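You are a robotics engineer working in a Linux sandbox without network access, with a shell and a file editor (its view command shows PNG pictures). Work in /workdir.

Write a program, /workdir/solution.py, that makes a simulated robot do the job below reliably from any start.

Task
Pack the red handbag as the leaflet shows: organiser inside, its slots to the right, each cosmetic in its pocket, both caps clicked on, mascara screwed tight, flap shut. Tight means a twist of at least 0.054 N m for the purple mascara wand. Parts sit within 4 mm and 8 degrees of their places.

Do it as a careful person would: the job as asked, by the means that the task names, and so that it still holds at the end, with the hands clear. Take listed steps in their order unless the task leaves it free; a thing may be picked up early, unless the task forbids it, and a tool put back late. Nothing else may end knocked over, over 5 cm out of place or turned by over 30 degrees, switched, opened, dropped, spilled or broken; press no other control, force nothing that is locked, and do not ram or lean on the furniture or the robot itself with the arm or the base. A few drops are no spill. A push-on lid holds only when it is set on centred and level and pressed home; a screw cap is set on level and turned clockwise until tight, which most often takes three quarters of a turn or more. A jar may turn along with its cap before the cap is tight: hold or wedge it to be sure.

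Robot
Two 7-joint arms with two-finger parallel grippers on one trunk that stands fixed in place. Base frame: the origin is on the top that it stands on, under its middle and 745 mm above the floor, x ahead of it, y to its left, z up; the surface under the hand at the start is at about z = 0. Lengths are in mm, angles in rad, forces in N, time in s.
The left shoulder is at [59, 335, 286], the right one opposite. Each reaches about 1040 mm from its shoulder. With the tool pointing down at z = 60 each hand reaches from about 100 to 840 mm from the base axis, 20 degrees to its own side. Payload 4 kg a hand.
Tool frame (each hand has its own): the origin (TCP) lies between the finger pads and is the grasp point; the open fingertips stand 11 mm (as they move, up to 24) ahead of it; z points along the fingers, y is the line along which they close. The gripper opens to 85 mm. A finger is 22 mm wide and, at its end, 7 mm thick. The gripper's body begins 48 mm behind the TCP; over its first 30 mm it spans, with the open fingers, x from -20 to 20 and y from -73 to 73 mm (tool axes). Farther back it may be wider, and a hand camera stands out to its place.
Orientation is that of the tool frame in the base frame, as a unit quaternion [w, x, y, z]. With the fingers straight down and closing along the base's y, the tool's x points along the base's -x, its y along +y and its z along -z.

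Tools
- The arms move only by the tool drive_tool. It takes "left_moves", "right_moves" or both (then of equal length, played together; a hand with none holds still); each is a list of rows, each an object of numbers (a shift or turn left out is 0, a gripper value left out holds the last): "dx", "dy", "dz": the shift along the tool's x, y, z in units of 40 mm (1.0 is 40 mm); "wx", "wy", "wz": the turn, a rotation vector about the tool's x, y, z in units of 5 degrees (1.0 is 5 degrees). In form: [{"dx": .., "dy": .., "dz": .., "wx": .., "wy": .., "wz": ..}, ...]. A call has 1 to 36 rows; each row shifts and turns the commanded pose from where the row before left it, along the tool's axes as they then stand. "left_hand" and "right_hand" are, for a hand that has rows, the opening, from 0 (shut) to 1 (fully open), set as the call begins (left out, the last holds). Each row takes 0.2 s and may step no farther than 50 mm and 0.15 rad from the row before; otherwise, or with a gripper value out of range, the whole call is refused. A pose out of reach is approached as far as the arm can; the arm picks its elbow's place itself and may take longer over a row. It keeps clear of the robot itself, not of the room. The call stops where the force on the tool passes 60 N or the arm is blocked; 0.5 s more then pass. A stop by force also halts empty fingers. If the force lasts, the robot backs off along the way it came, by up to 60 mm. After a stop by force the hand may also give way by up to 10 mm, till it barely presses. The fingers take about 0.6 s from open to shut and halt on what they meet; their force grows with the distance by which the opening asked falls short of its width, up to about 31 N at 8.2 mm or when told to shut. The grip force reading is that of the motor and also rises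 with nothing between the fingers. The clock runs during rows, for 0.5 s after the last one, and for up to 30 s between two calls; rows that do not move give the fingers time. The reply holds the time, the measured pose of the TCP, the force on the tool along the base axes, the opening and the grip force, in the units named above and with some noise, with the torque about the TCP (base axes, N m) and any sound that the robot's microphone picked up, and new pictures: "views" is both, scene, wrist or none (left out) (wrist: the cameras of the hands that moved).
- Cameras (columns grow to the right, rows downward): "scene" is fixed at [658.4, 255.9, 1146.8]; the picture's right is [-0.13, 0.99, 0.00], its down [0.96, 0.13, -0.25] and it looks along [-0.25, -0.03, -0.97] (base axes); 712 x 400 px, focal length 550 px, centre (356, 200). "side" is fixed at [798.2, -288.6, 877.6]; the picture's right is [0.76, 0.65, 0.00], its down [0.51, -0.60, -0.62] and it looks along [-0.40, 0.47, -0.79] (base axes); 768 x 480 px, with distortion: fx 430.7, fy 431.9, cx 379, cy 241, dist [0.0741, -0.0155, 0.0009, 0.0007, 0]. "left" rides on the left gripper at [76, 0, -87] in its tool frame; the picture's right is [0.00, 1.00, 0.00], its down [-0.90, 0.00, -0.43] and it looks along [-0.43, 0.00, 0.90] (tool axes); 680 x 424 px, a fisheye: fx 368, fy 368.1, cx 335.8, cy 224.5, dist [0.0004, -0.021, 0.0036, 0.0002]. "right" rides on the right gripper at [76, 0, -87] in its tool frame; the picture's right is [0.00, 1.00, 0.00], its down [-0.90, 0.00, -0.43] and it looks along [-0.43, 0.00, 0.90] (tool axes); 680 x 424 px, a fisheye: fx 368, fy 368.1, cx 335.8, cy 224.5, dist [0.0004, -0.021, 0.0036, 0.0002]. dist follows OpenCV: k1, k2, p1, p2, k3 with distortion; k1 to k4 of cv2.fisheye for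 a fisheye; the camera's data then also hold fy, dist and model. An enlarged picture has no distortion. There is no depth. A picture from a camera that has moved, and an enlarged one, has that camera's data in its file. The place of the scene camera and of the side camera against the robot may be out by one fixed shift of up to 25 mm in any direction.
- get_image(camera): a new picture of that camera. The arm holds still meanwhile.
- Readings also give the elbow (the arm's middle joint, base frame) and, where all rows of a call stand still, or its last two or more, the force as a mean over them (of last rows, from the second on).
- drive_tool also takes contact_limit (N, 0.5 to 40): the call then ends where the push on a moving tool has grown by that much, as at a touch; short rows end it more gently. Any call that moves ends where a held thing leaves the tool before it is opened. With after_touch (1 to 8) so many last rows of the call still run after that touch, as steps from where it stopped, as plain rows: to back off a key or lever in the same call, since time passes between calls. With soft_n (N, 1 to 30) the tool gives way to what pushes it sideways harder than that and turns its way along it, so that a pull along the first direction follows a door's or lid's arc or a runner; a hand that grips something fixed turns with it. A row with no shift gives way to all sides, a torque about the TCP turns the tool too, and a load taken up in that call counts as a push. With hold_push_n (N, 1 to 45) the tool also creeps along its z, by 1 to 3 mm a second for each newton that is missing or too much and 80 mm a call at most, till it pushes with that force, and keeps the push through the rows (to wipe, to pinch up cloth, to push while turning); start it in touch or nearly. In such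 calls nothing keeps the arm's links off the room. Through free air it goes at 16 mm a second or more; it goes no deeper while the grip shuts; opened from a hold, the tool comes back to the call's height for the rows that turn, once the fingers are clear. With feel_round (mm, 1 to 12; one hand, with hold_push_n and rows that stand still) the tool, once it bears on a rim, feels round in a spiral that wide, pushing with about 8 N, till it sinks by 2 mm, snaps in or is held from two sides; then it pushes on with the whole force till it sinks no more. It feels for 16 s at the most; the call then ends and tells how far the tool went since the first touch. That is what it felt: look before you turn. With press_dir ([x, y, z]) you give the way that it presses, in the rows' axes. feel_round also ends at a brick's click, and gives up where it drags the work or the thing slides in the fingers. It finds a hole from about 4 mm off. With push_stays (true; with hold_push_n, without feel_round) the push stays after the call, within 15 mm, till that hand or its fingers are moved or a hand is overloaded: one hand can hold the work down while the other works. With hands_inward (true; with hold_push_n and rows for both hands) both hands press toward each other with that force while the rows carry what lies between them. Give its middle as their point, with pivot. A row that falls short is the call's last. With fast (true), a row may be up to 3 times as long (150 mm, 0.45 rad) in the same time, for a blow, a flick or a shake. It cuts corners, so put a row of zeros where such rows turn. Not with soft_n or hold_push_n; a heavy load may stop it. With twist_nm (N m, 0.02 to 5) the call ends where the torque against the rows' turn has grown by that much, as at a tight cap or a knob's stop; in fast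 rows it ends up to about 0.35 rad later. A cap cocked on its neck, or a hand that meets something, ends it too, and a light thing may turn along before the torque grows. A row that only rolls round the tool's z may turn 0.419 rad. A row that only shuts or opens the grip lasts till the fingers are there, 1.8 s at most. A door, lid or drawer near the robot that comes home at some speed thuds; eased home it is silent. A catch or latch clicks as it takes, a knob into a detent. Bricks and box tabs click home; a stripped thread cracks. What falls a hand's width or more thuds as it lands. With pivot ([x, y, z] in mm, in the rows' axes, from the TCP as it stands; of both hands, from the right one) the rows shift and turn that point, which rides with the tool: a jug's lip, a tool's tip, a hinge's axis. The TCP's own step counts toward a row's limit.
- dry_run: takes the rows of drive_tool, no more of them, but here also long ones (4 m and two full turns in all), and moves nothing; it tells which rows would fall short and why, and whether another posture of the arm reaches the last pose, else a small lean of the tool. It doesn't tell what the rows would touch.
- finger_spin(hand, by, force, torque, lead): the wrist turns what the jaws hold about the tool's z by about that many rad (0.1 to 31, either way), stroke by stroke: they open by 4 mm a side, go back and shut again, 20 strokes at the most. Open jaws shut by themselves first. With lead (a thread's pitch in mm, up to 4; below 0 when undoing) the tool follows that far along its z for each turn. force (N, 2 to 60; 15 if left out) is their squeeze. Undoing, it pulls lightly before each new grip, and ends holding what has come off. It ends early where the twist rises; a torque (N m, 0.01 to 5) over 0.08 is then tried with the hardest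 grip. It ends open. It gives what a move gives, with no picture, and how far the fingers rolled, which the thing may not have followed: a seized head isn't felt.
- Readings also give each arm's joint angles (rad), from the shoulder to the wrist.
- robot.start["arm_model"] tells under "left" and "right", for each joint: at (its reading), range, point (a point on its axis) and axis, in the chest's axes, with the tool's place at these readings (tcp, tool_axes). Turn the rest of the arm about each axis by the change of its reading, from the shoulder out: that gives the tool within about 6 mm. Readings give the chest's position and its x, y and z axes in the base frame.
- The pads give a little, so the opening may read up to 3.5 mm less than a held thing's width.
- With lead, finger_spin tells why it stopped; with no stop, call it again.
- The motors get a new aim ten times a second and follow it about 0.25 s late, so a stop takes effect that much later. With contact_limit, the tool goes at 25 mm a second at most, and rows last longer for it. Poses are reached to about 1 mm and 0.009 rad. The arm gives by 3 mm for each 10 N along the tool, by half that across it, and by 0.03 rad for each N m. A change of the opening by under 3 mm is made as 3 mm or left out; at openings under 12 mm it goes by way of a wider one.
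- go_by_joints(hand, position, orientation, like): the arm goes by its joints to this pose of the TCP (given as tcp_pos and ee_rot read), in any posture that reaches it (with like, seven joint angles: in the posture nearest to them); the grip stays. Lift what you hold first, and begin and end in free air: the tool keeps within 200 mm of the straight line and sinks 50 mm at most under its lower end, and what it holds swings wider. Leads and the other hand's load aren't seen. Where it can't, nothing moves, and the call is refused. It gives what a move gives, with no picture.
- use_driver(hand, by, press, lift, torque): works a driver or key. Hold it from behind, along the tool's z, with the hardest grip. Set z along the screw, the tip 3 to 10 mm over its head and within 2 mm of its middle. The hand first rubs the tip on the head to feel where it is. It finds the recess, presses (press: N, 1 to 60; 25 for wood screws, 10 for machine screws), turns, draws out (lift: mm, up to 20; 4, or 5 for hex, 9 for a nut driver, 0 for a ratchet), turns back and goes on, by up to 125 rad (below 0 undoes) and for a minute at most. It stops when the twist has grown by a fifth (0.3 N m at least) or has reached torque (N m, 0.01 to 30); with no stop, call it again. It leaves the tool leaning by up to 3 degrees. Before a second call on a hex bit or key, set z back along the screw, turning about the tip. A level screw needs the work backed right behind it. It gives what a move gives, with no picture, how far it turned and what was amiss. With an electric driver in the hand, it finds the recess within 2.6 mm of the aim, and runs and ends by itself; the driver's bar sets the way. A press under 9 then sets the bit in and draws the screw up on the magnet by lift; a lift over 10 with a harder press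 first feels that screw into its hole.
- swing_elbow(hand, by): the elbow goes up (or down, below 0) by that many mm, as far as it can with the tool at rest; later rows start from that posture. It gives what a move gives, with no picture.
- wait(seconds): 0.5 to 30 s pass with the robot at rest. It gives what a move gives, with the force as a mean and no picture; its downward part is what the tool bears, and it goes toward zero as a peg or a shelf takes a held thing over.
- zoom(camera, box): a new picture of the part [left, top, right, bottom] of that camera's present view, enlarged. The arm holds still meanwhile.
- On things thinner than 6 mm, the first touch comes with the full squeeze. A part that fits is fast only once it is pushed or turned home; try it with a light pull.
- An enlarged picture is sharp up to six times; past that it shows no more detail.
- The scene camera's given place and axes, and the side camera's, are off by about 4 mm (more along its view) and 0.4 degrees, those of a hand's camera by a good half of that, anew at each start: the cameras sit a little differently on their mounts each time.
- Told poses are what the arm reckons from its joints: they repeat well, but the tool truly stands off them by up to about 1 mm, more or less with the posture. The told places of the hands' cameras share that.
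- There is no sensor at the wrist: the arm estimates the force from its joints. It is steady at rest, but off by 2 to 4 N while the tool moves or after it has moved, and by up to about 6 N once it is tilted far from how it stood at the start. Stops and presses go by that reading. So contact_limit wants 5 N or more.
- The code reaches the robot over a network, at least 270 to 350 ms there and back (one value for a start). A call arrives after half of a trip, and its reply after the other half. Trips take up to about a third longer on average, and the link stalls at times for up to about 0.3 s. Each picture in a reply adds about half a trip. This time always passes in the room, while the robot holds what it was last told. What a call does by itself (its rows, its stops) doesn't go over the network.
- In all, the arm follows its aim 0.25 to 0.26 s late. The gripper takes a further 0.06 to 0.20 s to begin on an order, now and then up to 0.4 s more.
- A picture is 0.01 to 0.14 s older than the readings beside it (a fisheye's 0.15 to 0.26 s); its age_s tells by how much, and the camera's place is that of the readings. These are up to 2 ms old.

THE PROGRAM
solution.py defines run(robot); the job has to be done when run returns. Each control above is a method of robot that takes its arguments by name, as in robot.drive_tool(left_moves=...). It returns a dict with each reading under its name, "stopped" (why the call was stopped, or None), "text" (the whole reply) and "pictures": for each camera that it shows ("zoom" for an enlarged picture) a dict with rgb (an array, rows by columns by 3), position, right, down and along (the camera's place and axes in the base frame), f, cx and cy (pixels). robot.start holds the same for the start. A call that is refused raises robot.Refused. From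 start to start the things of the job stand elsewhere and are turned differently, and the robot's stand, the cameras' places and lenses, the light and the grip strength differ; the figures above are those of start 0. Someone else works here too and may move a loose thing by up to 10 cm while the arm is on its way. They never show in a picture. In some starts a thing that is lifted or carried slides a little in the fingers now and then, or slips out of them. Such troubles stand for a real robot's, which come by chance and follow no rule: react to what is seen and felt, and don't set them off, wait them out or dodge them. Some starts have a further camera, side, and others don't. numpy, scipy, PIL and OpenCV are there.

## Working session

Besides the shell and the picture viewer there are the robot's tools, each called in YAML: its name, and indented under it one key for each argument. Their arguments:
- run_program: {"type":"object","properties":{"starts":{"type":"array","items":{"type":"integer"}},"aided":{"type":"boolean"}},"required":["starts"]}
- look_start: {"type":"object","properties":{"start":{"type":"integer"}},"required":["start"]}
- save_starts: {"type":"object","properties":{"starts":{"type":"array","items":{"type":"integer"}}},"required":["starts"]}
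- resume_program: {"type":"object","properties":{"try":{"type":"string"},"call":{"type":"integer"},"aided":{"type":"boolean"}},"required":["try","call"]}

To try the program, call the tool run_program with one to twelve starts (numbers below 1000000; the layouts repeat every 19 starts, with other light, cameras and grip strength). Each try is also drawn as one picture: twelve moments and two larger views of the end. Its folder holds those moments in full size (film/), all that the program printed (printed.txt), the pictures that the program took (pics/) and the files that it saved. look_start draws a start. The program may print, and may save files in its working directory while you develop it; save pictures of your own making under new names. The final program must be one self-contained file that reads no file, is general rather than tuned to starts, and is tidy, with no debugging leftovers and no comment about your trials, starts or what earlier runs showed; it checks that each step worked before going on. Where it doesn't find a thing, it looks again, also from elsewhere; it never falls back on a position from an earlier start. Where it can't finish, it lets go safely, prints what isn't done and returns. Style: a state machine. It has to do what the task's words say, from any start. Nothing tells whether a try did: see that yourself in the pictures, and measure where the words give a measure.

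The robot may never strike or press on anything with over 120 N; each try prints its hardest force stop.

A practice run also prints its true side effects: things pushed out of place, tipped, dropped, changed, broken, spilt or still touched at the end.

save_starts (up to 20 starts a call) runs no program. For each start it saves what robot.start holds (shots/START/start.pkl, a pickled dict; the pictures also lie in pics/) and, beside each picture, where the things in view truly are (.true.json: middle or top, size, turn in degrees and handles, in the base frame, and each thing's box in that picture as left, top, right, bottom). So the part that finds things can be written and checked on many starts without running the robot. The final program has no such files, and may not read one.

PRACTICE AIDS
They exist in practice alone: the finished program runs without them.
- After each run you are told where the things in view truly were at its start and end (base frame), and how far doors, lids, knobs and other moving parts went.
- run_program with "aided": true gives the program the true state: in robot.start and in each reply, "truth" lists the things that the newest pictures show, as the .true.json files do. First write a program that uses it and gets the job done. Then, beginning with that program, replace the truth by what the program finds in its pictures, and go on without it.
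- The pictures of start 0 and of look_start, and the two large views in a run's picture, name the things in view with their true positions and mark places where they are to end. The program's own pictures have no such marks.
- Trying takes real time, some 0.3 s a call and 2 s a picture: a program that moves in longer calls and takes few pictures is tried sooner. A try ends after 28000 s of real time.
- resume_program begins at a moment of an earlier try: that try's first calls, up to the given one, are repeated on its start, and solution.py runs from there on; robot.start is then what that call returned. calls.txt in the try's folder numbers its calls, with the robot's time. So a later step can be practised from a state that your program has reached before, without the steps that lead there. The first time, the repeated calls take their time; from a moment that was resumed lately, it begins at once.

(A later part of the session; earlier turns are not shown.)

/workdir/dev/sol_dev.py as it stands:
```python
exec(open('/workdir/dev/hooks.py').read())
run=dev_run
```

run_program:
  starts: [236,237,238,239,240,241,242,243,244,245,246,253]

```text
start 236: the program ran to its end; ended at 714 s after 343 calls; force stops 0; side effects: none; picture: runs/076_start236/film.png
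truly, at the start (base frame, mm): red handbag middle [343.0, 310.0, 80.0], turned 86.0 degrees; beige organiser middle [221.0, 59.0, 72.0], turned 86.0 degrees; gold lipstick middle [336.0, -21.0, 46.0], turned 86.0 degrees; purple mascara middle [340.0, 49.0, 41.0], turned 86.0 degrees; teal perfume spray middle [345.0, 119.0, 50.0], turned 86.0 degrees; orange serum bottle middle [417.0, 505.0, 69.0], turned 86.0 degrees; pink highlighter carton middle [308.0, 533.0, 46.0], turned 86.0 degrees; black blusher compact middle [314.0, 612.0, 40.0], turned 86.0 degrees; gold lipstick cap middle [415.0, -26.0, 31.0], turned 86.0 degrees; purple mascara wand middle [420.0, 44.0, 70.0], turned 86.0 degrees; teal perfume cap middle [425.0, 114.0, 35.0], turned 86.0 degrees; steel wand stand middle [420.0, 44.0, 49.0], turned 86.0 degrees; red handbag flap middle [233.0, 317.0, 163.0], turned to 172.0 degrees (shut 0.0, open 172.0); white work board middle [333.0, 310.0, 11.0], turned 86.0 degrees
truly, at the end (base frame, mm): red handbag middle [344.0, 310.0, 80.0], turned 86.0 degrees; beige organiser middle [345.0, 311.0, 78.0], turned 86.0 degrees; gold lipstick middle [338.0, 215.0, 71.0], turned 121.0 degrees; purple mascara middle [341.0, 247.0, 66.0], turned 129.0 degrees; teal perfume spray middle [343.0, 279.0, 75.0], turned 86.0 degrees; orange serum bottle middle [417.0, 505.0, 69.0], turned 86.0 degrees; pink highlighter carton middle [308.0, 533.0, 46.0], turned 86.0 degrees; black blusher compact middle [357.0, 411.0, 82.0], turned 86.0 degrees; gold lipstick cap middle [338.0, 215.0, 90.0], turned 101.0 degrees; purple mascara wand middle [341.0, 247.0, 91.0], turned 132.0 degrees; teal perfume cap middle [343.0, 279.0, 109.0], turned 87.0 degrees; red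 handbag flap middle [234.0, 317.0, 163.0], turned to 172.0 degrees (shut 0.0, open 172.0); handbag leaflet middle [-21.0, 662.0, 133.0], turned 91.0 degrees
truly, parts that move: red handbag flap turns from 0 (shut) to 172 (open) degrees: 172 at the start, 172 to 172 on the way, 172 at the end
insert: the blusher compact slipped out of the fingers
find: the blusher compact is not where it seemed to be
find: the blusher compact is not where it seemed to be
find: the blusher compact is not where it seemed to be
find: the blusher compact is not where it seemed to be
find: the blusher compact is not where it seemed to be
find: the blusher compact is not where it seemed to be
find: the blusher compact is not where it seemed to be
Not done: blusher compact, highlighter carton, serum, flap.

start 237: the program ran to its end; ended at 808 s after 415 calls; force stops 0; side effects: none; picture: runs/076_start237/film.png
truly, at the start (base frame, mm): red handbag middle [313.0, 305.0, 80.0], turned 89.0 degrees; beige organiser middle [201.0, 49.0, 72.0], turned 89.0 degrees; gold lipstick middle [320.0, -25.0, 46.0], turned 89.0 degrees; purple mascara middle [321.0, 45.0, 41.0], turned 89.0 degrees; teal perfume spray middle [323.0, 115.0, 50.0], turned 89.0 degrees; orange serum bottle middle [374.0, 504.0, 69.0], turned 89.0 degrees; pink highlighter carton middle [265.0, 526.0, 46.0], turned 89.0 degrees; black blusher compact middle [266.0, 606.0, 40.0], turned 89.0 degrees; gold lipstick cap middle [454.0, -90.0, 9.0], turned -81.0 degrees; purple mascara wand middle [401.0, 43.0, 70.0], turned 89.0 degrees; teal perfume cap middle [403.0, 113.0, 35.0], turned 89.0 degrees; red handbag flap middle [203.0, 308.0, 163.0], turned to 172.0 degrees (shut 0.0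, open 172.0); steel wand stand middle [401.0, 43.0, 49.0], turned 89.0 degrees; white work board middle [301.0, 305.0, 11.0], turned 89.0 degrees
truly, at the end (base frame, mm): red handbag middle [314.0, 305.0, 80.0], turned 88.0 degrees; beige organiser middle [315.0, 306.0, 78.0], turned 88.0 degrees; gold lipstick middle [312.0, 209.0, 71.0], turned 123.0 degrees; purple mascara middle [313.0, 242.0, 66.0], turned -144.0 degrees; teal perfume spray middle [314.0, 274.0, 75.0], turned 86.0 degrees; orange serum bottle middle [317.0, 339.0, 82.0], turned 89.0 degrees; pink highlighter carton middle [317.0, 374.0, 71.0], turned 88.0 degrees; black blusher compact middle [318.0, 406.0, 65.0], turned 89.0 degrees; gold lipstick cap middle [312.0, 209.0, 90.0], turned 67.0 degrees; purple mascara wand middle [313.0, 242.0, 91.0], turned 178.0 degrees; teal perfume cap middle [314.0, 274.0, 108.0], turned 87.0 degrees; red handbag flap middle [334.0, 304.0, 126.0], turned to -0.0 degrees (shut 0.0, open 172.0)
truly, parts that move: red handbag flap turns from 0 (shut) to 172 (open) degrees: 172 at the start, -0 to 172 on the way, -0 at the end
grasp: the lipstick cap is not between the fingers
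The handbag is packed and shut.

start 238: the program ran to its end; ended at 790 s after 400 calls; force stops 0; side effects: none; picture: runs/076_start238/film.png
truly, at the start (base frame, mm): red handbag middle [437.0, 191.0, 80.0], turned 44.0 degrees; beige organiser middle [178.0, 87.0, 72.0], turned 44.0 degrees; gold lipstick middle [210.0, -49.0, 46.0], turned 44.0 degrees; purple mascara middle [260.0, -1.0, 41.0], turned 44.0 degrees; teal perfume spray middle [300.0, 313.0, 40.0], turned -170.0 degrees; orange serum bottle middle [622.0, 287.0, 69.0], turned 44.0 degrees; pink highlighter carton middle [560.0, 380.0, 46.0], turned 44.0 degrees; black blusher compact middle [617.0, 435.0, 40.0], turned 44.0 degrees; gold lipstick cap middle [265.0, -107.0, 31.0], turned 44.0 degrees; purple mascara wand middle [316.0, -58.0, 70.0], turned 44.0 degrees; teal perfume cap middle [366.0, -10.0, 35.0], turned 44.0 degrees; red handbag flap middle [360.0, 270.0, 163.0], turned to 172.0 degrees (shut 0.0, open 172.0); steel wand stand middle [316.0, -58.0, 49.0], turned 44.0 degrees; handbag leaflet middle [289.0, 597.0, 133.0], turned 50.0 degrees; white work board middle [430.0, 198.0, 11.0], turned 44.0 degrees
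truly, at the end (base frame, mm): red handbag middle [435.0, 188.0, 80.0], turned 45.0 degrees; beige organiser middle [436.0, 189.0, 78.0], turned 45.0 degrees; gold lipstick middle [368.0, 121.0, 71.0], turned 45.0 degrees; purple mascara middle [391.0, 144.0, 66.0], turned 141.0 degrees; teal perfume spray middle [414.0, 167.0, 75.0], turned 45.0 degrees; orange serum bottle middle [459.0, 213.0, 82.0], turned 44.0 degrees; pink highlighter carton middle [485.0, 237.0, 71.0], turned 45.0 degrees; black blusher compact middle [507.0, 261.0, 65.0], turned 46.0 degrees; gold lipstick cap middle [368.0, 121.0, 90.0], turned 46.0 degrees; purple mascara wand middle [391.0, 144.0, 91.0], turned 141.0 degrees; teal perfume cap middle [414.0, 167.0, 108.0], turned 45.0 degrees; handbag leaflet middle [289.0, 597.0, 133.0], turned 50.0 degrees
truly, parts that move: red handbag flap turns from 0 (shut) to 172 (open) degrees: 172 at the start, -0 to 172 on the way, -0 at the end
The handbag is packed and shut.

start 239: the program ran to its end; ended at 865 s after 429 calls; force stops 0; side effects: none; picture: runs/076_start239/film.png
truly, at the start (base frame, mm): red handbag middle [337.0, 303.0, 80.0], turned 86.0 degrees; beige organiser middle [215.0, 53.0, 72.0], turned 86.0 degrees; gold lipstick middle [473.0, -77.0, 36.0], turned 103.0 degrees; purple mascara middle [335.0, 43.0, 41.0], turned 86.0 degrees; teal perfume spray middle [340.0, 113.0, 50.0], turned 86.0 degrees; orange serum bottle middle [411.0, 499.0, 69.0], turned 86.0 degrees; pink highlighter carton middle [302.0, 526.0, 46.0], turned 86.0 degrees; black blusher compact middle [308.0, 606.0, 40.0], turned 86.0 degrees; gold lipstick cap middle [410.0, -33.0, 31.0], turned 86.0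 degrees; purple mascara wand middle [415.0, 37.0, 70.0], turned 86.0 degrees; teal perfume cap middle [420.0, 107.0, 35.0], turned 86.0 degrees; red handbag flap middle [228.0, 310.0, 163.0], turned to 172.0 degrees (shut 0.0, open 172.0); steel wand stand middle [415.0, 37.0, 49.0], turned 86.0 degrees; white work board middle [327.0, 304.0, 11.0], turned 86.0 degrees
truly, at the end (base frame, mm): red handbag middle [338.0, 303.0, 80.0], turned 86.0 degrees; beige organiser middle [338.0, 304.0, 78.0], turned 86.0 degrees; gold lipstick middle [332.0, 209.0, 71.0], turned 119.0 degrees; purple mascara middle [334.0, 240.0, 66.0], turned -128.0 degrees; teal perfume spray middle [336.0, 272.0, 75.0], turned 87.0 degrees; orange serum bottle middle [340.0, 338.0, 82.0], turned 86.0 degrees; pink highlighter carton middle [343.0, 373.0, 71.0], turned 86.0 degrees; black blusher compact middle [345.0, 405.0, 65.0], turned 86.0 degrees; gold lipstick cap middle [332.0, 209.0, 90.0], turned 97.0 degrees; purple mascara wand middle [334.0, 240.0, 91.0], turned -163.0 degrees; teal perfume cap middle [336.0, 272.0, 108.0], turned 86.0 degrees; red handbag flap middle [358.0, 302.0, 126.0], turned to -0.0 degrees (shut 0.0, open 172.0); handbag leaflet middle [-35.0, 609.0, 133.0], turned 86.0 degrees
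truly, parts that move: red handbag flap turns from 0 (shut) to 172 (open) degrees: 172 at the start, -0 to 172 on the way, -0 at the end
insert: the lipstick cap slipped out of the fingers
grasp: no hand can get at the lipstick cap
The handbag is packed and shut.

start 240: the program ran to its end; ended at 967 s after 498 calls; force stops 0; side effects: none; picture: runs/076_start240/film.png
truly, at the start (base frame, mm): red handbag middle [360.0, 290.0, 80.0], turned 90.0 degrees; beige organiser middle [255.0, 32.0, 72.0], turned 90.0 degrees; gold lipstick middle [403.0, -101.0, 36.0], turned 13.0 degrees; purple mascara middle [375.0, 30.0, 41.0], turned 90.0 degrees; teal perfume spray middle [375.0, 100.0, 50.0], turned 90.0 degrees; orange serum bottle middle [420.0, 490.0, 69.0], turned 90.0 degrees; pink highlighter carton middle [310.0, 510.0, 46.0], turned 90.0 degrees; black blusher compact middle [310.0, 590.0, 40.0], turned 90.0 degrees; gold lipstick cap middle [528.0, -66.0, 10.0], turned 32.0 degrees; purple mascara wand middle [455.0, 30.0, 70.0], turned 90.0 degrees; teal perfume cap middle [455.0, 100.0, 35.0], turned 90.0 degrees; handbag leaflet middle [6.0, 642.0, 133.0], turned 97.0 degrees; steel wand stand middle [455.0, 30.0, 49.0], turned 90.0 degrees; red handbag flap middle [250.0, 290.0, 163.0], turned to 172.0 degrees (shut 0.0, open 172.0)
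truly, at the end (base frame, mm): red handbag middle [361.0, 293.0, 80.0], turned 90.0 degrees; beige organiser middle [361.0, 294.0, 78.0], turned 90.0 degrees; gold lipstick middle [361.0, 198.0, 71.0], turned 43.0 degrees; purple mascara middle [362.0, 230.0, 66.0], turned 103.0 degrees; teal perfume spray middle [361.0, 263.0, 75.0], turned 91.0 degrees; orange serum bottle middle [362.0, 327.0, 82.0], turned 90.0 degrees; pink highlighter carton middle [361.0, 363.0, 71.0], turned 90.0 degrees; black blusher compact middle [361.0, 395.0, 65.0], turned 90.0 degrees; gold lipstick cap middle [361.0, 198.0, 90.0], turned 80.0 degrees; purple mascara wand middle [362.0, 230.0, 91.0], turned 64.0 degrees; teal perfume cap middle [361.0, 263.0, 108.0], turned 90.0 degrees; handbag leaflet middle [6.0, 642.0, 133.0], turned 97.0 degrees; red handbag flap middle [381.0, 293.0, 126.0], turned to -0.0 degrees (shut 0.0, open 172.0)
truly, parts that move: red handbag flap turns from 0 (shut) to 172 (open) degrees: 172 at the start, -0 to 172 on the way, -0 at the end
centre: the organiser does not stay in the middle of the bag
The handbag is packed and shut.

start 241: the program ran to its end; ended at 870 s after 429 calls; force stops 0; side effects: none; picture: runs/076_start241/film.png
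truly, at the start (base frame, mm): red handbag middle [360.0, 290.0, 80.0], turned 90.0 degrees; beige organiser middle [255.0, 32.0, 72.0], turned 90.0 degrees; gold lipstick middle [472.0, -101.0, 36.0], turned 47.0 degrees; purple mascara middle [375.0, 30.0, 41.0], turned 90.0 degrees; teal perfume spray middle [177.0, 55.0, 40.0], turned -115.0 degrees; orange serum bottle middle [420.0, 490.0, 69.0], turned 90.0 degrees; pink highlighter carton middle [310.0, 510.0, 46.0], turned 90.0 degrees; black blusher compact middle [310.0, 590.0, 40.0], turned 90.0 degrees; gold lipstick cap middle [525.0, -61.0, 9.0], turned 6.0 degrees; purple mascara wand middle [455.0, 30.0, 70.0], turned 90.0 degrees; teal perfume cap middle [455.0, 100.0, 35.0], turned 90.0 degrees; steel wand stand middle [455.0, 30.0, 49.0], turned 90.0 degrees; red handbag flap middle [250.0, 290.0, 163.0], turned to 172.0 degrees (shut 0.0, open 172.0); white work board middle [350.0, 290.0, 11.0], turned 90.0 degrees
truly, at the end (base frame, mm): red handbag middle [361.0, 290.0, 80.0], turned 90.0 degrees; beige organiser middle [361.0, 290.0, 78.0], turned 90.0 degrees; gold lipstick middle [361.0, 193.0, 71.0], turned 78.0 degrees; purple mascara middle [361.0, 226.0, 66.0], turned 103.0 degrees; teal perfume spray middle [361.0, 258.0, 75.0], turned -124.0 degrees; orange serum bottle middle [360.0, 323.0, 82.0], turned 91.0 degrees; pink highlighter carton middle [361.0, 359.0, 71.0], turned 90.0 degrees; black blusher compact middle [360.0, 390.0, 65.0], turned 90.0 degrees; gold lipstick cap middle [361.0, 193.0, 90.0], turned -132.0 degrees; purple mascara wand middle [361.0, 226.0, 91.0], turned 67.0 degrees; teal perfume cap middle [361.0, 258.0, 109.0], turned 90.0 degrees; red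 handbag flap middle [381.0, 290.0, 126.0], turned to -0.0 degrees (shut 0.0, open 172.0); handbag leaflet middle [-24.0, 667.0, 133.0], turned 71.0 degrees
truly, parts that move: red handbag flap turns from 0 (shut) to 172 (open) degrees: 172 at the start, -0 to 172 on the way, -0 at the end
The handbag is packed and shut.

start 242: the program ran to its end; ended at 806 s after 405 calls; force stops 0; side effects: none; picture: runs/076_start242/film.png
truly, at the start (base frame, mm): red handbag middle [376.0, 329.0, 80.0], turned 89.0 degrees; beige organiser middle [267.0, 73.0, 72.0], turned 89.0 degrees; gold lipstick middle [385.0, -1.0, 46.0], turned 89.0 degrees; purple mascara middle [387.0, 69.0, 41.0], turned 89.0 degrees; teal perfume spray middle [492.0, -70.0, 40.0], turned 2.0 degrees; orange serum bottle middle [439.0, 528.0, 69.0], turned 89.0 degrees; pink highlighter carton middle [329.0, 550.0, 46.0], turned 89.0 degrees; black blusher compact middle [330.0, 630.0, 40.0], turned 89.0 degrees; gold lipstick cap middle [465.0, -2.0, 31.0], turned 89.0 degrees; purple mascara wand middle [467.0, 68.0, 70.0], turned 89.0 degrees; teal perfume cap middle [468.0, 138.0, 35.0], turned 89.0 degrees; red handbag flap middle [266.0, 331.0, 163.0], turned to 172.0 degrees (shut 0.0, open 172.0); steel wand stand middle [467.0, 68.0, 49.0], turned 89.0 degrees; white work board middle [366.0, 329.0, 11.0], turned 89.0 degrees
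truly, at the end (base frame, mm): red handbag middle [376.0, 329.0, 80.0], turned 89.0 degrees; beige organiser middle [376.0, 331.0, 78.0], turned 89.0 degrees; gold lipstick middle [374.0, 235.0, 71.0], turned 123.0 degrees; purple mascara middle [375.0, 268.0, 66.0], turned 166.0 degrees; teal perfume spray middle [376.0, 299.0, 75.0], turned 5.0 degrees; orange serum bottle middle [376.0, 364.0, 82.0], turned 89.0 degrees; pink highlighter carton middle [377.0, 400.0, 71.0], turned 89.0 degrees; black blusher compact middle [377.0, 432.0, 65.0], turned 89.0 degrees; gold lipstick cap middle [374.0, 235.0, 90.0], turned 104.0 degrees; purple mascara wand middle [375.0, 268.0, 91.0], turned 153.0 degrees; teal perfume cap middle [376.0, 299.0, 108.0], turned 89.0 degrees; red handbag flap middle [397.0, 329.0, 126.0], turned to -0.0 degrees (shut 0.0, open 172.0); handbag leaflet middle [14.0, 658.0, 133.0], turned 102.0 degrees
truly, parts that move: red handbag flap turns from 0 (shut) to 172 (open) degrees: 172 at the start, -0 to 172 on the way, -0 at the end
grasp: the organiser is no longer where it was
The handbag is packed and shut.

start 243: the program ran to its end; ended at 900 s after 432 calls; force stops 0; side effects: none; picture: runs/076_start243/film.png
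truly, at the start (base frame, mm): red handbag middle [315.0, 307.0, 80.0], turned 92.0 degrees; beige organiser middle [218.0, 45.0, 72.0], turned 92.0 degrees; gold lipstick middle [340.0, -23.0, 46.0], turned 92.0 degrees; purple mascara middle [338.0, 47.0, 41.0], turned 92.0 degrees; teal perfume spray middle [105.0, 89.0, 11.0], turned -106.0 degrees; orange serum bottle middle [369.0, 508.0, 69.0], turned 92.0 degrees; pink highlighter carton middle [258.0, 525.0, 46.0], turned 92.0 degrees; black blusher compact middle [256.0, 605.0, 40.0], turned 92.0 degrees; gold lipstick cap middle [420.0, -20.0, 31.0], turned 92.0 degrees; purple mascara wand middle [418.0, 50.0, 70.0], turned 92.0 degrees; teal perfume cap middle [416.0, 120.0, 35.0], turned 92.0 degrees; red handbag flap middle [205.0, 303.0, 163.0], turned to 172.0 degrees (shut 0.0, open 172.0); white work board middle [305.0, 306.0, 11.0], turned 92.0 degrees
truly, at the end (base frame, mm): red handbag middle [316.0, 307.0, 80.0], turned 91.0 degrees; beige organiser middle [316.0, 306.0, 78.0], turned 92.0 degrees; gold lipstick middle [319.0, 210.0, 71.0], turned 127.0 degrees; purple mascara middle [318.0, 243.0, 66.0], turned -120.0 degrees; teal perfume spray middle [317.0, 276.0, 75.0], turned -177.0 degrees; orange serum bottle middle [315.0, 340.0, 82.0], turned 92.0 degrees; pink highlighter carton middle [315.0, 375.0, 71.0], turned 92.0 degrees; black blusher compact middle [312.0, 407.0, 65.0], turned 92.0 degrees; gold lipstick cap middle [319.0, 210.0, 90.0], turned 123.0 degrees; purple mascara wand middle [318.0, 243.0, 91.0], turned -167.0 degrees; teal perfume cap middle [317.0, 276.0, 108.0], turned 92.0 degrees; red handbag flap middle [336.0, 307.0, 126.0], turned to -0.0 degrees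 (shut 0.0, open 172.0)
truly, parts that move: red handbag flap turns from 0 (shut) to 172 (open) degrees: 172 at the start, -0 to 172 on the way, -0 at the end
grasp: the mascara slipped out of the fingers
The handbag is packed and shut.

start 244: the program ran to its end; ended at 884 s after 446 calls; force stops 0; side effects: none; picture: runs/076_start244/film.png
truly, at the start (base frame, mm): red handbag middle [355.0, 291.0, 80.0], turned 89.0 degrees; beige organiser middle [244.0, 36.0, 72.0], turned 89.0 degrees; gold lipstick middle [494.0, -106.0, 36.0], turned -125.0 degrees; purple mascara middle [364.0, 31.0, 41.0], turned 89.0 degrees; teal perfume spray middle [514.0, 154.0, 40.0], turned 125.0 degrees; orange serum bottle middle [419.0, 490.0, 69.0], turned 89.0 degrees; pink highlighter carton middle [310.0, 512.0, 46.0], turned 89.0 degrees; black blusher compact middle [311.0, 592.0, 40.0], turned 89.0 degrees; gold lipstick cap middle [420.0, -101.0, 10.0], turned 124.0 degrees; purple mascara wand middle [444.0, 29.0, 70.0], turned 89.0 degrees; teal perfume cap middle [446.0, 99.0, 35.0], turned 89.0 degrees; red handbag flap middle [245.0, 294.0, 163.0], turned to 172.0 degrees (shut 0.0, open 172.0); steel wand stand middle [444.0, 29.0, 49.0], turned 89.0 degrees; white work board middle [345.0, 292.0, 11.0], turned 89.0 degrees
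truly, at the end (base frame, mm): red handbag middle [355.0, 291.0, 80.0], turned 89.0 degrees; beige organiser middle [355.0, 292.0, 78.0], turned 88.0 degrees; gold lipstick middle [353.0, 196.0, 71.0], turned -98.0 degrees; purple mascara middle [353.0, 229.0, 66.0], turned -139.0 degrees; teal perfume spray middle [354.0, 262.0, 75.0], turned 121.0 degrees; orange serum bottle middle [356.0, 326.0, 82.0], turned 75.0 degrees; pink highlighter carton middle [357.0, 361.0, 71.0], turned 88.0 degrees; black blusher compact middle [358.0, 393.0, 65.0], turned 88.0 degrees; gold lipstick cap middle [353.0, 196.0, 90.0], turned 112.0 degrees; purple mascara wand middle [353.0, 229.0, 91.0], turned -176.0 degrees; teal perfume cap middle [354.0, 262.0, 108.0], turned 88.0 degrees; red handbag flap middle [376.0, 291.0, 126.0], turned to -0.0 degrees (shut 0.0, open 172.0); handbag leaflet middle [-11.0, 672.0, 133.0], turned 97.0 degrees
truly, parts that move: red handbag flap turns from 0 (shut) to 172 (open) degrees: 172 at the start, -0 to 172 on the way, -0 at the end
grasp: the serum slipped out of the fingers
The handbag is packed and shut.

start 245: the program ran to its end; ended at 735 s after 369 calls; force stops 0; side effects: none; picture: runs/076_start245/film.png
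truly, at the start (base frame, mm): red handbag middle [348.0, 287.0, 80.0], turned 89.0 degrees; beige organiser middle [240.0, 30.0, 72.0], turned 89.0 degrees; gold lipstick middle [359.0, -43.0, 46.0], turned 89.0 degrees; purple mascara middle [360.0, 27.0, 41.0], turned 89.0 degrees; teal perfume spray middle [361.0, 97.0, 50.0], turned 89.0 degrees; orange serum bottle middle [411.0, 486.0, 69.0], turned 89.0 degrees; pink highlighter carton middle [301.0, 507.0, 46.0], turned 89.0 degrees; black blusher compact middle [302.0, 587.0, 40.0], turned 89.0 degrees; gold lipstick cap middle [439.0, -44.0, 31.0], turned 89.0 degrees; purple mascara wand middle [440.0, 26.0, 70.0], turned 89.0 degrees; teal perfume cap middle [441.0, 96.0, 35.0], turned 89.0 degrees; red handbag flap middle [238.0, 288.0, 163.0], turned to 172.0 degrees (shut 0.0, open 172.0); steel wand stand middle [440.0, 26.0, 49.0], turned 89.0 degrees; white work board middle [338.0, 287.0, 11.0], turned 89.0 degrees
truly, at the end (base frame, mm): red handbag middle [349.0, 287.0, 80.0], turned 89.0 degrees; beige organiser middle [349.0, 288.0, 78.0], turned 90.0 degrees; gold lipstick middle [349.0, 193.0, 71.0], turned 123.0 degrees; purple mascara middle [349.0, 224.0, 66.0], turned -144.0 degrees; teal perfume spray middle [349.0, 256.0, 75.0], turned 84.0 degrees; orange serum bottle middle [349.0, 321.0, 82.0], turned 90.0 degrees; pink highlighter carton middle [350.0, 357.0, 71.0], turned 90.0 degrees; black blusher compact middle [350.0, 388.0, 65.0], turned 90.0 degrees; gold lipstick cap middle [349.0, 193.0, 90.0], turned 121.0 degrees; purple mascara wand middle [349.0, 224.0, 91.0], turned 178.0 degrees; teal perfume cap middle [349.0, 256.0, 108.0], turned 90.0 degrees; red handbag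 flap middle [369.0, 287.0, 126.0], turned to -0.0 degrees (shut 0.0, open 172.0); handbag leaflet middle [-29.0, 639.0, 133.0], turned 99.0 degrees
truly, parts that move: red handbag flap turns from 0 (shut) to 172 (open) degrees: 172 at the start, -0 to 172 on the way, -0 at the end
The handbag is packed and shut.

start 246: the program ran to its end; ended at 985 s after 471 calls; force stops 0; side effects: none; picture: runs/076_start246/film.png
truly, at the start (base frame, mm): red handbag middle [360.0, 290.0, 80.0], turned 90.0 degrees; beige organiser middle [255.0, 32.0, 72.0], turned 90.0 degrees; gold lipstick middle [473.0, -105.0, 36.0], turned -103.0 degrees; purple mascara middle [375.0, 30.0, 41.0], turned 90.0 degrees; teal perfume spray middle [145.0, 258.0, 11.0], turned -88.0 degrees; orange serum bottle middle [420.0, 490.0, 69.0], turned 90.0 degrees; pink highlighter carton middle [310.0, 510.0, 46.0], turned 90.0 degrees; black blusher compact middle [310.0, 590.0, 40.0], turned 90.0 degrees; gold lipstick cap middle [528.0, -51.0, 10.0], turned -160.0 degrees; purple mascara wand middle [455.0, 30.0, 70.0], turned 90.0 degrees; teal perfume cap middle [455.0, 100.0, 35.0], turned 90.0 degrees; steel wand stand middle [455.0, 30.0, 49.0], turned 90.0 degrees; red handbag flap middle [250.0, 290.0, 163.0], turned to 172.0 degrees (shut 0.0, open 172.0); white work board middle [350.0, 290.0, 11.0], turned 90.0 degrees
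truly, at the end (base frame, mm): red handbag middle [361.0, 290.0, 80.0], turned 90.0 degrees; beige organiser middle [361.0, 290.0, 78.0], turned 89.0 degrees; gold lipstick middle [361.0, 195.0, 71.0], turned -78.0 degrees; purple mascara middle [361.0, 227.0, 66.0], turned -131.0 degrees; teal perfume spray middle [361.0, 259.0, 75.0], turned -146.0 degrees; orange serum bottle middle [362.0, 324.0, 82.0], turned 84.0 degrees; pink highlighter carton middle [362.0, 359.0, 71.0], turned 89.0 degrees; black blusher compact middle [362.0, 391.0, 65.0], turned 88.0 degrees; gold lipstick cap middle [361.0, 195.0, 90.0], turned -4.0 degrees; purple mascara wand middle [361.0, 227.0, 91.0], turned -169.0 degrees; teal perfume cap middle [361.0, 259.0, 108.0], turned 90.0 degrees; handbag leaflet middle [29.0, 620.0, 133.0], turned 82.0 degrees; red handbag flap middle [382.0, 290.0, 126.0], turned to -0.0 degrees (shut 0.0, open 172.0)
truly, parts that move: red handbag flap turns from 0 (shut) to 172 (open) degrees: 172 at the start, -0 to 172 on the way, -0 at the end
grasp: the organiser is no longer where it was
The handbag is packed and shut.

start 253: the program ran to its end; ended at 734 s after 369 calls; force stops 0; side effects: none; picture: runs/076_start253/film.png
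truly, at the start (base frame, mm): red handbag middle [347.0, 312.0, 80.0], turned 86.0 degrees; beige organiser middle [225.0, 61.0, 72.0], turned 86.0 degrees; gold lipstick middle [446.0, -86.0, 36.0], turned -36.0 degrees; purple mascara middle [345.0, 51.0, 41.0], turned 86.0 degrees; teal perfume spray middle [514.0, 305.0, 40.0], turned -71.0 degrees; orange serum bottle middle [420.0, 507.0, 69.0], turned 86.0 degrees; pink highlighter carton middle [312.0, 535.0, 46.0], turned 86.0 degrees; black blusher compact middle [317.0, 614.0, 40.0], turned 86.0 degrees; gold lipstick cap middle [420.0, -24.0, 31.0], turned 86.0 degrees; purple mascara wand middle [424.0, 46.0, 70.0], turned 86.0 degrees; teal perfume cap middle [429.0, 116.0, 35.0], turned 86.0 degrees; steel wand stand middle [424.0, 46.0, 49.0], turned 86.0 degrees; red handbag flap middle [237.0, 319.0, 163.0], turned to 172.0 degrees (shut 0.0, open 172.0); white work board middle [337.0, 312.0, 11.0], turned 86.0 degrees
truly, at the end (base frame, mm): red handbag middle [347.0, 312.0, 80.0], turned 86.0 degrees; beige organiser middle [348.0, 313.0, 78.0], turned 86.0 degrees; gold lipstick middle [342.0, 217.0, 71.0], turned -16.0 degrees; purple mascara middle [344.0, 250.0, 66.0], turned -154.0 degrees; teal perfume spray middle [346.0, 281.0, 75.0], turned -70.0 degrees; orange serum bottle middle [350.0, 347.0, 82.0], turned 87.0 degrees; pink highlighter carton middle [353.0, 382.0, 71.0], turned 86.0 degrees; black blusher compact middle [355.0, 413.0, 65.0], turned 87.0 degrees; gold lipstick cap middle [342.0, 217.0, 90.0], turned 101.0 degrees; purple mascara wand middle [344.0, 250.0, 91.0], turned -167.0 degrees; teal perfume cap middle [346.0, 281.0, 108.0], turned 86.0 degrees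; red handbag flap middle [368.0, 310.0, 126.0], turned to -0.0 degrees (shut 0.0, open 172.0); handbag leaflet middle [-37.0, 626.0, 133.0], turned 92.0 degrees
truly, parts that move: red handbag flap turns from 0 (shut) to 172 (open) degrees: 172 at the start, -0 to 172 on the way, -0 at the end
The handbag is packed and shut.
```

```bash
cd /workdir; ls runs/076_start236/pics | grep png | tail -32 | tr '\n' ' '; sed -n '292,345p' runs/076_start236/calls.txt | tr '\n' ';'; sed -n '/^class Slab/,/^class Bag/p' src/c_models.py; grep -n "COMPACT\|DECK\|POCKET_FLOOR" src/c_models.py; python3 - <<'E'
import glob,cv2,numpy as np
fs=sorted(glob.glob('/workdir/runs/076_start236/pics/*.png'))
fs=[f for f in fs if int(f.split('/')[-1][:3])>=290][:12]
ims=[]
for f in fs:
    im=cv2.imread(f); s=min(420/im.shape[1],300/im.shape[0]); im=cv2.resize(im,None,fx=s,fy=s,interpolation=cv2.INTER_AREA)
    c=np.zeros((300,420,3),np.uint8); c[:im.shape[0],:im.shape[1]]=im; cv2.putText(c,f.split('/')[-1],(3,15),0,.5,(0,255,255),1); ims.append(c)
while len(ims)%3: ims.append(ims[0]*0)
cv2.imwrite('/tmp/m236.png',np.vstack([np.hstack(ims[i:i+3]) for i in range(0,len(ims),3)]))
E
```

```text
301_zoom.png 305_zoom.png 315_left.png 317_left.png 320_zoom.png 323_zoom.png 325_left.png 327_left.png 330_left.png 333_zoom.png 336_zoom.png 338_left.png 340_left.png 343_zoom.png 347_zoom.png 349_left.png 351_left.png 353_left.png 356_zoom.png 359_zoom.png 361_left.png 364_left.png 366_left.png 369_zoom.png 372_zoom.png 374_left.png 376_zoom.png 378_zoom.png 381_left.png 383_left.png 386_zoom.png 389_zoom.png 292 599.8 s zoom;293 603.0 s drive_tool;294 603.4 s get_image;295 607.1 s drive_tool;296 607.5 s get_image;297 613.9 s drive_tool;298 615.2 s drive_tool;299 615.6 s zoom;300 617.1 s drive_tool;301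 620.3 s drive_tool;302 620.7 s zoom;303 624.1 s drive_tool;304 624.5 s get_image;305 628.4 s drive_tool;306 628.7 s get_image;307 633.4 s drive_tool;308 633.8 s get_image;309 640.2 s drive_tool;310 641.6 s drive_tool;311 642.0 s zoom;312 643.6 s drive_tool;313 646.8 s drive_tool;314 647.1 s zoom;315 650.4 s drive_tool;316 650.8 s get_image;317 654.3 s drive_tool;318 654.6 s get_image;319 659.7 s drive_tool;320 660.0 s get_image;321 666.3 s drive_tool;322 667.6 s drive_tool;323 668.0 s zoom;324 669.6 s drive_tool;325 672.7 s drive_tool;326 673.1 s zoom;327 676.5 s drive_tool;328 676.8 s get_image;329 681.6 s drive_tool;330 682.0 s zoom;331 685.4 s drive_tool;332 685.9 s zoom;333 690.3 s drive_tool;334 690.6 s get_image;335 694.8 s drive_tool;336 695.2 s get_image;337 701.5 s drive_tool;338 703.5 s drive_tool;339 703.9 s zoom;340 705.5 s drive_tool;341 708.6 s drive_tool;342 709.0 s zoom;343 713.9 s drive_tool;class Slab(Thing):
    """A flat box with rounded edges that stands on its side, long along its x."""

    def __init__(self, name, colour, half, length, rounding=0.0, holds=()):
        super().__init__(name, colour, [Solid(half, 0.0, length, rounding, colour)])
        self.rounding, self.holds = rounding, holds

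    def outline(self, eye):
        core, curves, visible = self.solids[0].half - self.rounding, [], []
        for k in range(3):
            along, first, second = np.roll(np.eye(3), -k, 0)
            s = np.linspace(-1, 1, int(np.clip(core[k] / 1.5, 4, 60)))[:, None] * (core[k] - 1.0)
            for a in (first, -first):
                for b in (second, -second):
                    centre = self.middle + (a + b) * core
                    out = unit(np.cross(along, eye - centre))
                    out *= np.sign(out @ (a + b))
                    points = centre + self.rounding * out + s * along
                    curves.append((points, np.tile(along, (len(s), 1)), np.tile(out, (len(s), 1))))
                    visible.append(np.full(len(s), min(out @ a, out @ b) > 0))
        return [(*joined(curves), self.colour, np.concatenate(visible))]


LIPSTICK = Turned("lipstick", "gold", [(0, 34, 9.5, 9.5, "gold"), (34, 56.5, 6.9, 6.9, "gold"), (56.5, 65, 5.7, 5.7, "red"),
                                       (65, 71, 5.7, 2.0, "red")], 43.0, QUARTER)
MASCARA = Turned("mascara", "purple", [(0, 62, 8.0, 8.0, "purple")], 46.0, QUARTER, hollow=(62.0, 3.5))
PERFUME = Turned("perfume", "teal", [(0, 60, 11.5, 11.5, "teal"), (60, 72, 7.6, 7.6, None), (72, 79, 6.2, 6.2, None),
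                                     (79, 80, 6.2, 5.4, None)], 44.0, -QUARTER)
SERUM = Turned("serum", "orange", [(0, 50, 14.0, 14.0, "orange"), (50, 55, 13.0, 9.0, "orange"), (55, 69, 9.5, 9.5, None),
                                   (69, 93, 6.0, 6.0, None)], 57.0, QUARTER)
LIPSTICK_CAP = Turned("lipstick cap", "gold", [(0, 42, 9.5, 9.5, "gold")], 28.0, QUARTER, hollow=(0.0, 7.0))
PERFUME_CAP = Turned("perfume cap", "teal", [(0, 26, 11.5, 11.5, "teal")], 10.0, -QUARTER, hollow=(0.0, 7.5))
WAND = Turned("mascara wand", "purple", [(0, 18, 2.6, 2.6, "black"), (18, 48, 1.6, 1.6, "black"), (48, 83, 8.0, 8.0, "purple")],
              69.0, -QUARTER)
CARTON = Slab("highlighter carton", "pink", (23.0, 8.0), 72.0, 0.5, [((0, 0, 54), 0.0, 16.0), ((0, 0, 54), QUARTER, 46.0)])
COMPACT = Slab("blusher compact", "black", (22.0, 6.0), 60.0, 3.8, [((0, -5, 47), -QUARTER, 44.0), ((0, 0, 42), 0.0, 12.0)])
BOARD = Slab("work board", None, (160.0, 380.0), BOARD_TOP)
STAND = Thing("wand stand", None, [disc(22.0, 0.0, 5.0), disc(7.0, 5.0, 54.0)])
# The room that is left to the leaflet, which leans back on its stand; the origin is the middle of its front edge.
LEAFLET = Thing("leaflet", None, [Solid((100.0, 260.0), 0.0, 340.0, at=(-100, 0), frame=Place(0 * UP, rotvec([0, -0.63, 0])))])

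POCKETS = {LIPSTICK: -96.0, MASCARA: -64.0, PERFUME: -31.0, SERUM: 33.0, CARTON: 69.0, COMPACT: 101.0}
SEATS = {PERFUME_CAP: (PERFUME, 60.0), LIPSTICK_CAP: (LIPSTICK, 34.0), WAND: (MASCARA, 14.0)}
# The board's own places for the things, in its frame.
RESTS = {LIPSTICK: (25, -330, 10), MASCARA: (25, -260, 10), PERFUME: (25, -190, 10), LIPSTICK_CAP: (105, -330, 10),
         WAND: (105, -260, 28), PERFUME_CAP: (105, -190, 22), SERUM: (70, 200, 22), CARTON: (-40, 220, 10),
         COMPACT: (-40, 300, 10), STAND: (105, -260, 22)}
BOARD.solids += [Solid(slab.half + 2.5, 0.0, BOARD_TOP + 0.1, 0.0, "black", RESTS[slab][:2]) for slab in (CARTON, COMPACT)]


class Organiser(Thing):
    holds = [((0, 0, 72), 0.0, 8.0), ((0, 0, 76), QUARTER, 38.0)] + [((0, y, 12), QUARTER, 66.0) for y in (-45, 45, -85, 85)]

    def __init__(self):
        super().__init__("organiser", "beige", [Solid((33.0, 116.0), 0.0, DECK, 16.5, "beige"),
                                                Solid((19.0, 4.0), DECK, 100.0, colour="beige")])
        self.border = oblong([0, 0, DECK], 33.0, 116.0, 16.5, (30, 12))
        self.mouths = joined([oblong([0, y, DECK], *(thing.half + 0.5), counts=(5, 12)) if isinstance(thing, Slab)
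                              else ring([0, y, DECK], thing.half[0] + PLAY) for thing, y in POCKETS.items()])

    def outline(self, eye):
        facing_away = ((self.border[0] - eye) * self.border[2]).sum(1) > 0
        return [(*self.mouths, "black", np.ones(len(self.mouths[0]), bool)), (*self.border, None, facing_away)]


class Bag(Thing):
6:DECK, POCKET_FLOOR, PLAY = 35.0, 7.0, 0.4
138:COMPACT = Slab("blusher compact", "black", (22.0, 6.0), 60.0, 3.8, [((0, -5, 47), -QUARTER, 44.0), ((0, 0, 42), 0.0, 12.0)])
144:POCKETS = {LIPSTICK: -96.0, MASCARA: -64.0, PERFUME: -31.0, SERUM: 33.0, CARTON: 69.0, COMPACT: 101.0}
149:         COMPACT: (-40, 300, 10), STAND: (105, -260, 22)}
150:BOARD.solids += [Solid(slab.half + 2.5, 0.0, BOARD_TOP + 0.1, 0.0, "black", RESTS[slab][:2]) for slab in (CARTON, COMPACT)]
157:        super().__init__("organiser", "beige", [Solid((33.0, 116.0), 0.0, DECK, 16.5, "beige"),
158:                                                Solid((19.0, 4.0), DECK, 100.0, colour="beige")])
159:        self.border = oblong([0, 0, DECK], 33.0, 116.0, 16.5, (30, 12))
160:        self.mouths = joined([oblong([0, y, DECK], *(thing.half + 0.5), counts=(5, 12)) if isinstance(thing, Slab)
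161:                              else ring([0, y, DECK], thing.half[0] + PLAY) for thing, y in POCKETS.items()])
```

View /tmp/m236.png

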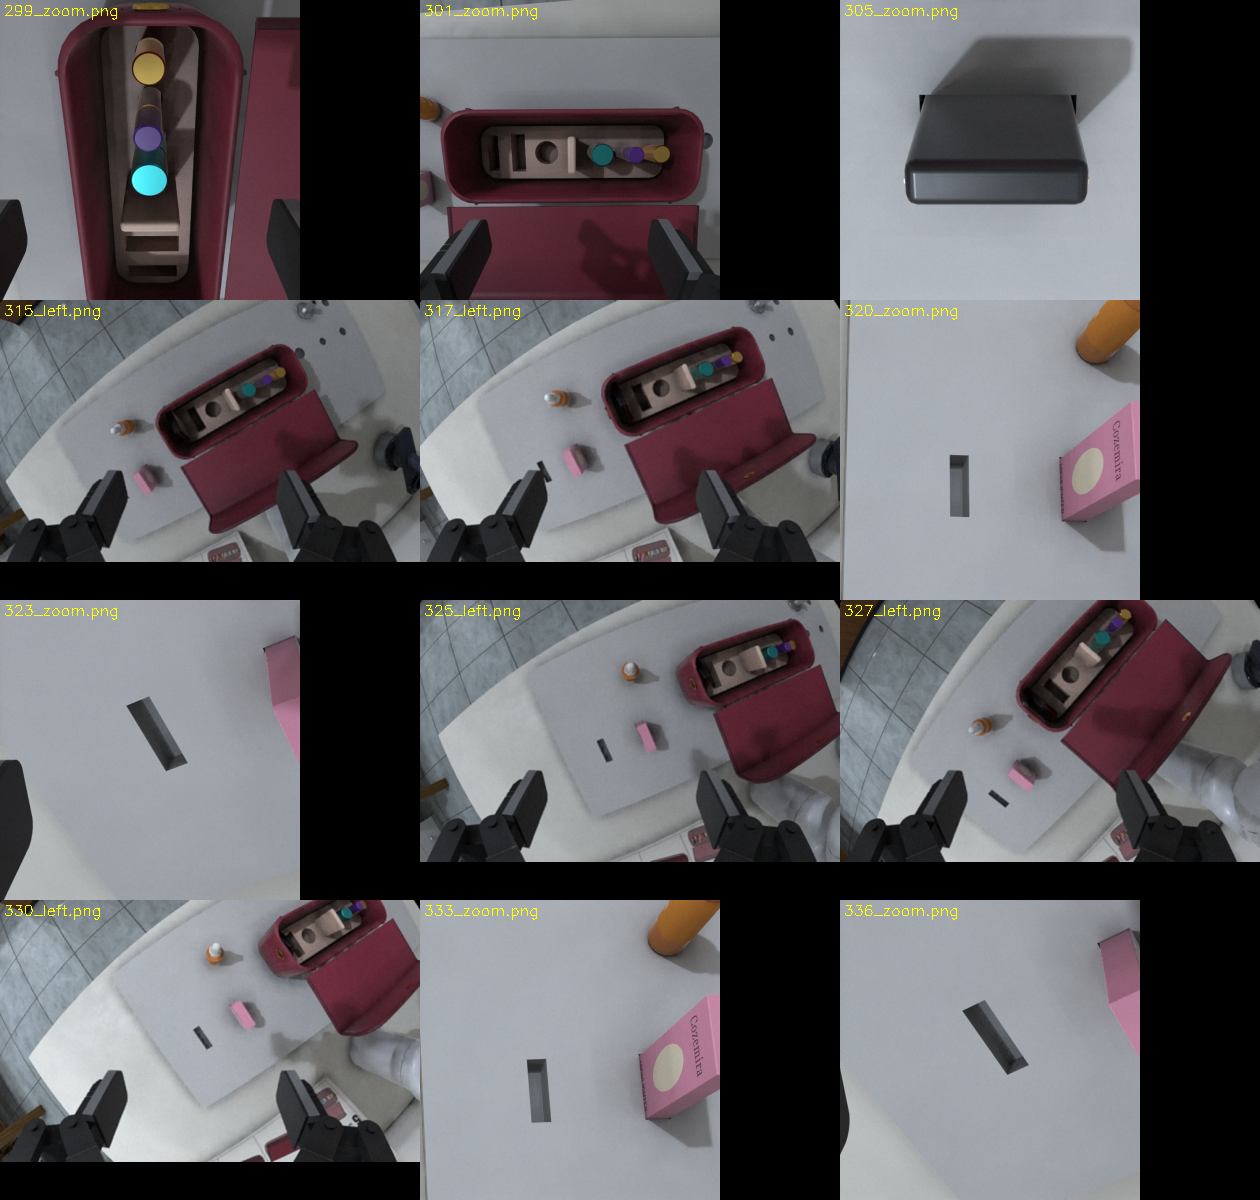

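```bash
cd /workdir; cp dev/sol_dev.py solution.py; sed -n 80,120p dev/hooks.py; cat dev/dv.py | head -80; grep -n "slipp\|left the\|stopped" runs/076_start236/printed.txt | head -3
```

```text
    J=Job(robot); d=[x for x in states(run,start) if x['call']<=call and state in(None,x['state'])][-1]
    for n,(o,a) in d['places'].items():
        if n in ALL: J.places[ALL[n]]=Place(o,a)
    H={h.side:h for h in J.hands}
    for k,h in H.items():
        h.camera.mount,h.camera.grey,h.camera.balanced,h.parked=d['cams'][k]; h.reading=now
    J.packed=[ALL[n] for n in d['packed']]; J.sure={ALL[n] for n in d['sure']}; J.thing=ALL.get(d['thing']); J.hand=H[d['hand']]; J.calibrated=d['calibrated']
    if d['hold']:
        J.hand.thing=J.thing; J.hand.hold=Place(*d['hold'][:2]); J.hand.width=d['hold'][2]; J.plan=Grasp(None,0,0,True)
    robot.n=call; robot.last=now
    return J
def rel(J):
    J.hand.look(); T=ROBOT[0].truth; w,t=T['purple mascara wand'],T['purple mascara']
    return 'rel %d wand %s %s tube %s'%((t['yaw']-w['yaw'])%360,w['yaw'],w['foot_top_z'],t['yaw'])

_fo=Arm.follow
def follow(self,poses,*a,**k):
    j=np.array(self.read("joint angles")); n=ROBOT[0].n
    for pose in poses:
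        for _ in range(3):
            tool,points,axes=self.forward(j); sl=np.r_[np.cross(axes,tool.origin-points).T/1000,axes.T]
            j=j+sl.T@np.linalg.solve(sl@sl.T+1e-4*np.eye(6),np.r_[(pose.origin-tool.origin)/1000,unrot(pose.axes@tool.axes.T)])
    r=_fo(self,poses,*a,**k); e=np.array(self.read('elbow'))
    if r and ROBOT[0].n==n+1 and np.linalg.norm(points[3]-e)>40: log('    ELBOW sim',points[3].round(),j,'real',self.read('joint angles'))
    if self.behind(e)>120: log('    BEHIND',round(self.behind(e)))
    return r
Arm.follow=follow

_fo2=Arm.follow
def follow2(self,poses,*a,**k):
    if BAG in self.world.places and LEAFLET in self.world.places:
        pts=np.concatenate([self.bulk(o) for o in (self.opening,k.get('opening')) if o is not None])
        sw=np.concatenate([p.out(pts) for p in between([self.pose]+list(poses),8.0)])
        q=self.world.places[BAG].within(sw); d=min(s.distance(q).min() for s in BAG.solids[1:])
        if d<12 and 'contact_limit' not in k: log('    NEAR flap %.0f'%d)
        if len(poses)>6 and np.linalg.norm((poses[-1].origin-self.pose.origin)[:2])>60:
            for (th,_),c in zip(self.world.others([self.thing]),self.world.clearances(sw,[self.thing],10.)):
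                if c<10: log('    NEAR',th.name,'%.0f'%c)
    return _fo2(self,poses,*a,**k)
Arm.follow=follow2
"""dev helpers: wraps robot to log calls"""
import sys,pickle,numpy as np,glob,os
np.set_printoptions(precision=2,suppress=True,linewidth=220)
def extra(r):
    keep=[l for l in r['text'].split('\n') if not l.startswith(('t:','left_','right_','chest','left joints','right joints','stops so far'))]
    return ' | '.join(keep)
def log(*a):
    with open('log.txt','a') as f: print(*a,file=f)
class Log:
    def __init__(s,robot,verbose=True):
        s.r=robot; s.start=dict(robot.start); s.Refused=robot.Refused; s.n=0; s.k=0; s.truth={}; s.v=verbose
        if 'arm_model' not in s.start: s.start['arm_model']=pickle.load(open('/workdir/shots/0/start.pkl','rb'))['arm_model']
        s.upd(robot.start); s.last=robot.start
    def upd(s,r):
        for t in r.get('truth') or []: s.truth[t['name']]=t
    def __getattr__(s,name):
        def f(**k):
            r=getattr(s.r,name)(**k); s.n+=1; s.upd(r)
            if 'left_tcp_pos' in r: s.last=r
            if name in('zoom','get_image'):
                pic=dict(list(r['pictures'].values())[0]); pic['cam']=k['camera']; pic['truth']=r.get('truth'); pic['reading']={a:v for a,v in s.last.items() if a not in('pictures','truth','text')}
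                import cv2
                pic['png']=cv2.imencode('.png',pic.pop('rgb'))[1]
                pickle.dump(pic,open('shot%03d.pkl'%s.k,'wb'))
                if s.v: log(' #%d shot %d'%(s.n,s.k),k['camera'],extra(r)[-80:] if 'heard' in r['text'] else '')
                s.k+=1
            elif s.v and name!='dry_run':
                h=k.get('hand') or ('right' if 'right_moves' in k else 'left')
                o={a:(round(v,2) if isinstance(v,float) else v) for a,v in k.items() if not a.endswith('_moves') and a not in('position','orientation','like','hand')}
                log(' #%d'%s.n,name[:5],h[0],len(k.get(h+'_moves',[])),o or '',r[h+'_tcp_pos'],'F',r[h+'_contact_force'],'op',r[h+'_opening'],'E',[round(v) for v in r[h+'_elbow']],r['stopped'] or '',extra(r),'t',r['t'])
            return r
        return f
def source(*parts):
    return '\n\n'.join(open(f).read() for f in sorted(glob.glob('/workdir/src/*.py')) if not parts or f.split('/')[-1][0] in parts)
def folder(run,start=None): return glob.glob('/workdir/runs/%03d_start%s'%(run,'*' if start is None else start))[0]
def load(run,i,start=None):
    import cv2
    p=pickle.load(open(folder(run,start)+'/shot%03d.pkl'%i,'rb'))
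    if 'png' in p: p['rgb']=cv2.imdecode(p.pop('png'),1)
    return p
def overlay(view,groups,s=1.0,gain=1.3):
    import cv2
    im=np.clip(255*(view.picture['rgb'][...,::-1]/255.)**(1/gain),0,255).astype(np.uint8)
    im=cv2.resize(im,None,fx=s,fy=s,interpolation=cv2.INTER_CUBIC if s>=1 else cv2.INTER_AREA)
    for g in groups:
        px=(view.project(g[0])+.5)*s-.5
        for (x,y),v in zip(px,g[4]):
            if abs(x)<5000 and abs(y)<5000 and v: cv2.circle(im,(int(x*16),int(y*16)),14,(0,255,0),-1,cv2.LINE_AA,4)
    return im
def sheet(ims,cols,out='/workdir/my/a.png'):
    import cv2
    h=max(i.shape[0] for i in ims); w=max(i.shape[1] for i in ims)
    I=[cv2.copyMakeBorder(i,0,h-i.shape[0],0,w-i.shape[1],0) for i in ims]
    while len(I)%cols: I.append(I[0]*0)
    cv2.imwrite(out,np.vstack([np.hstack(I[k:k+cols]) for k in range(0,len(I),cols)]))
1:insert: the blusher compact slipped out of the fingers
```

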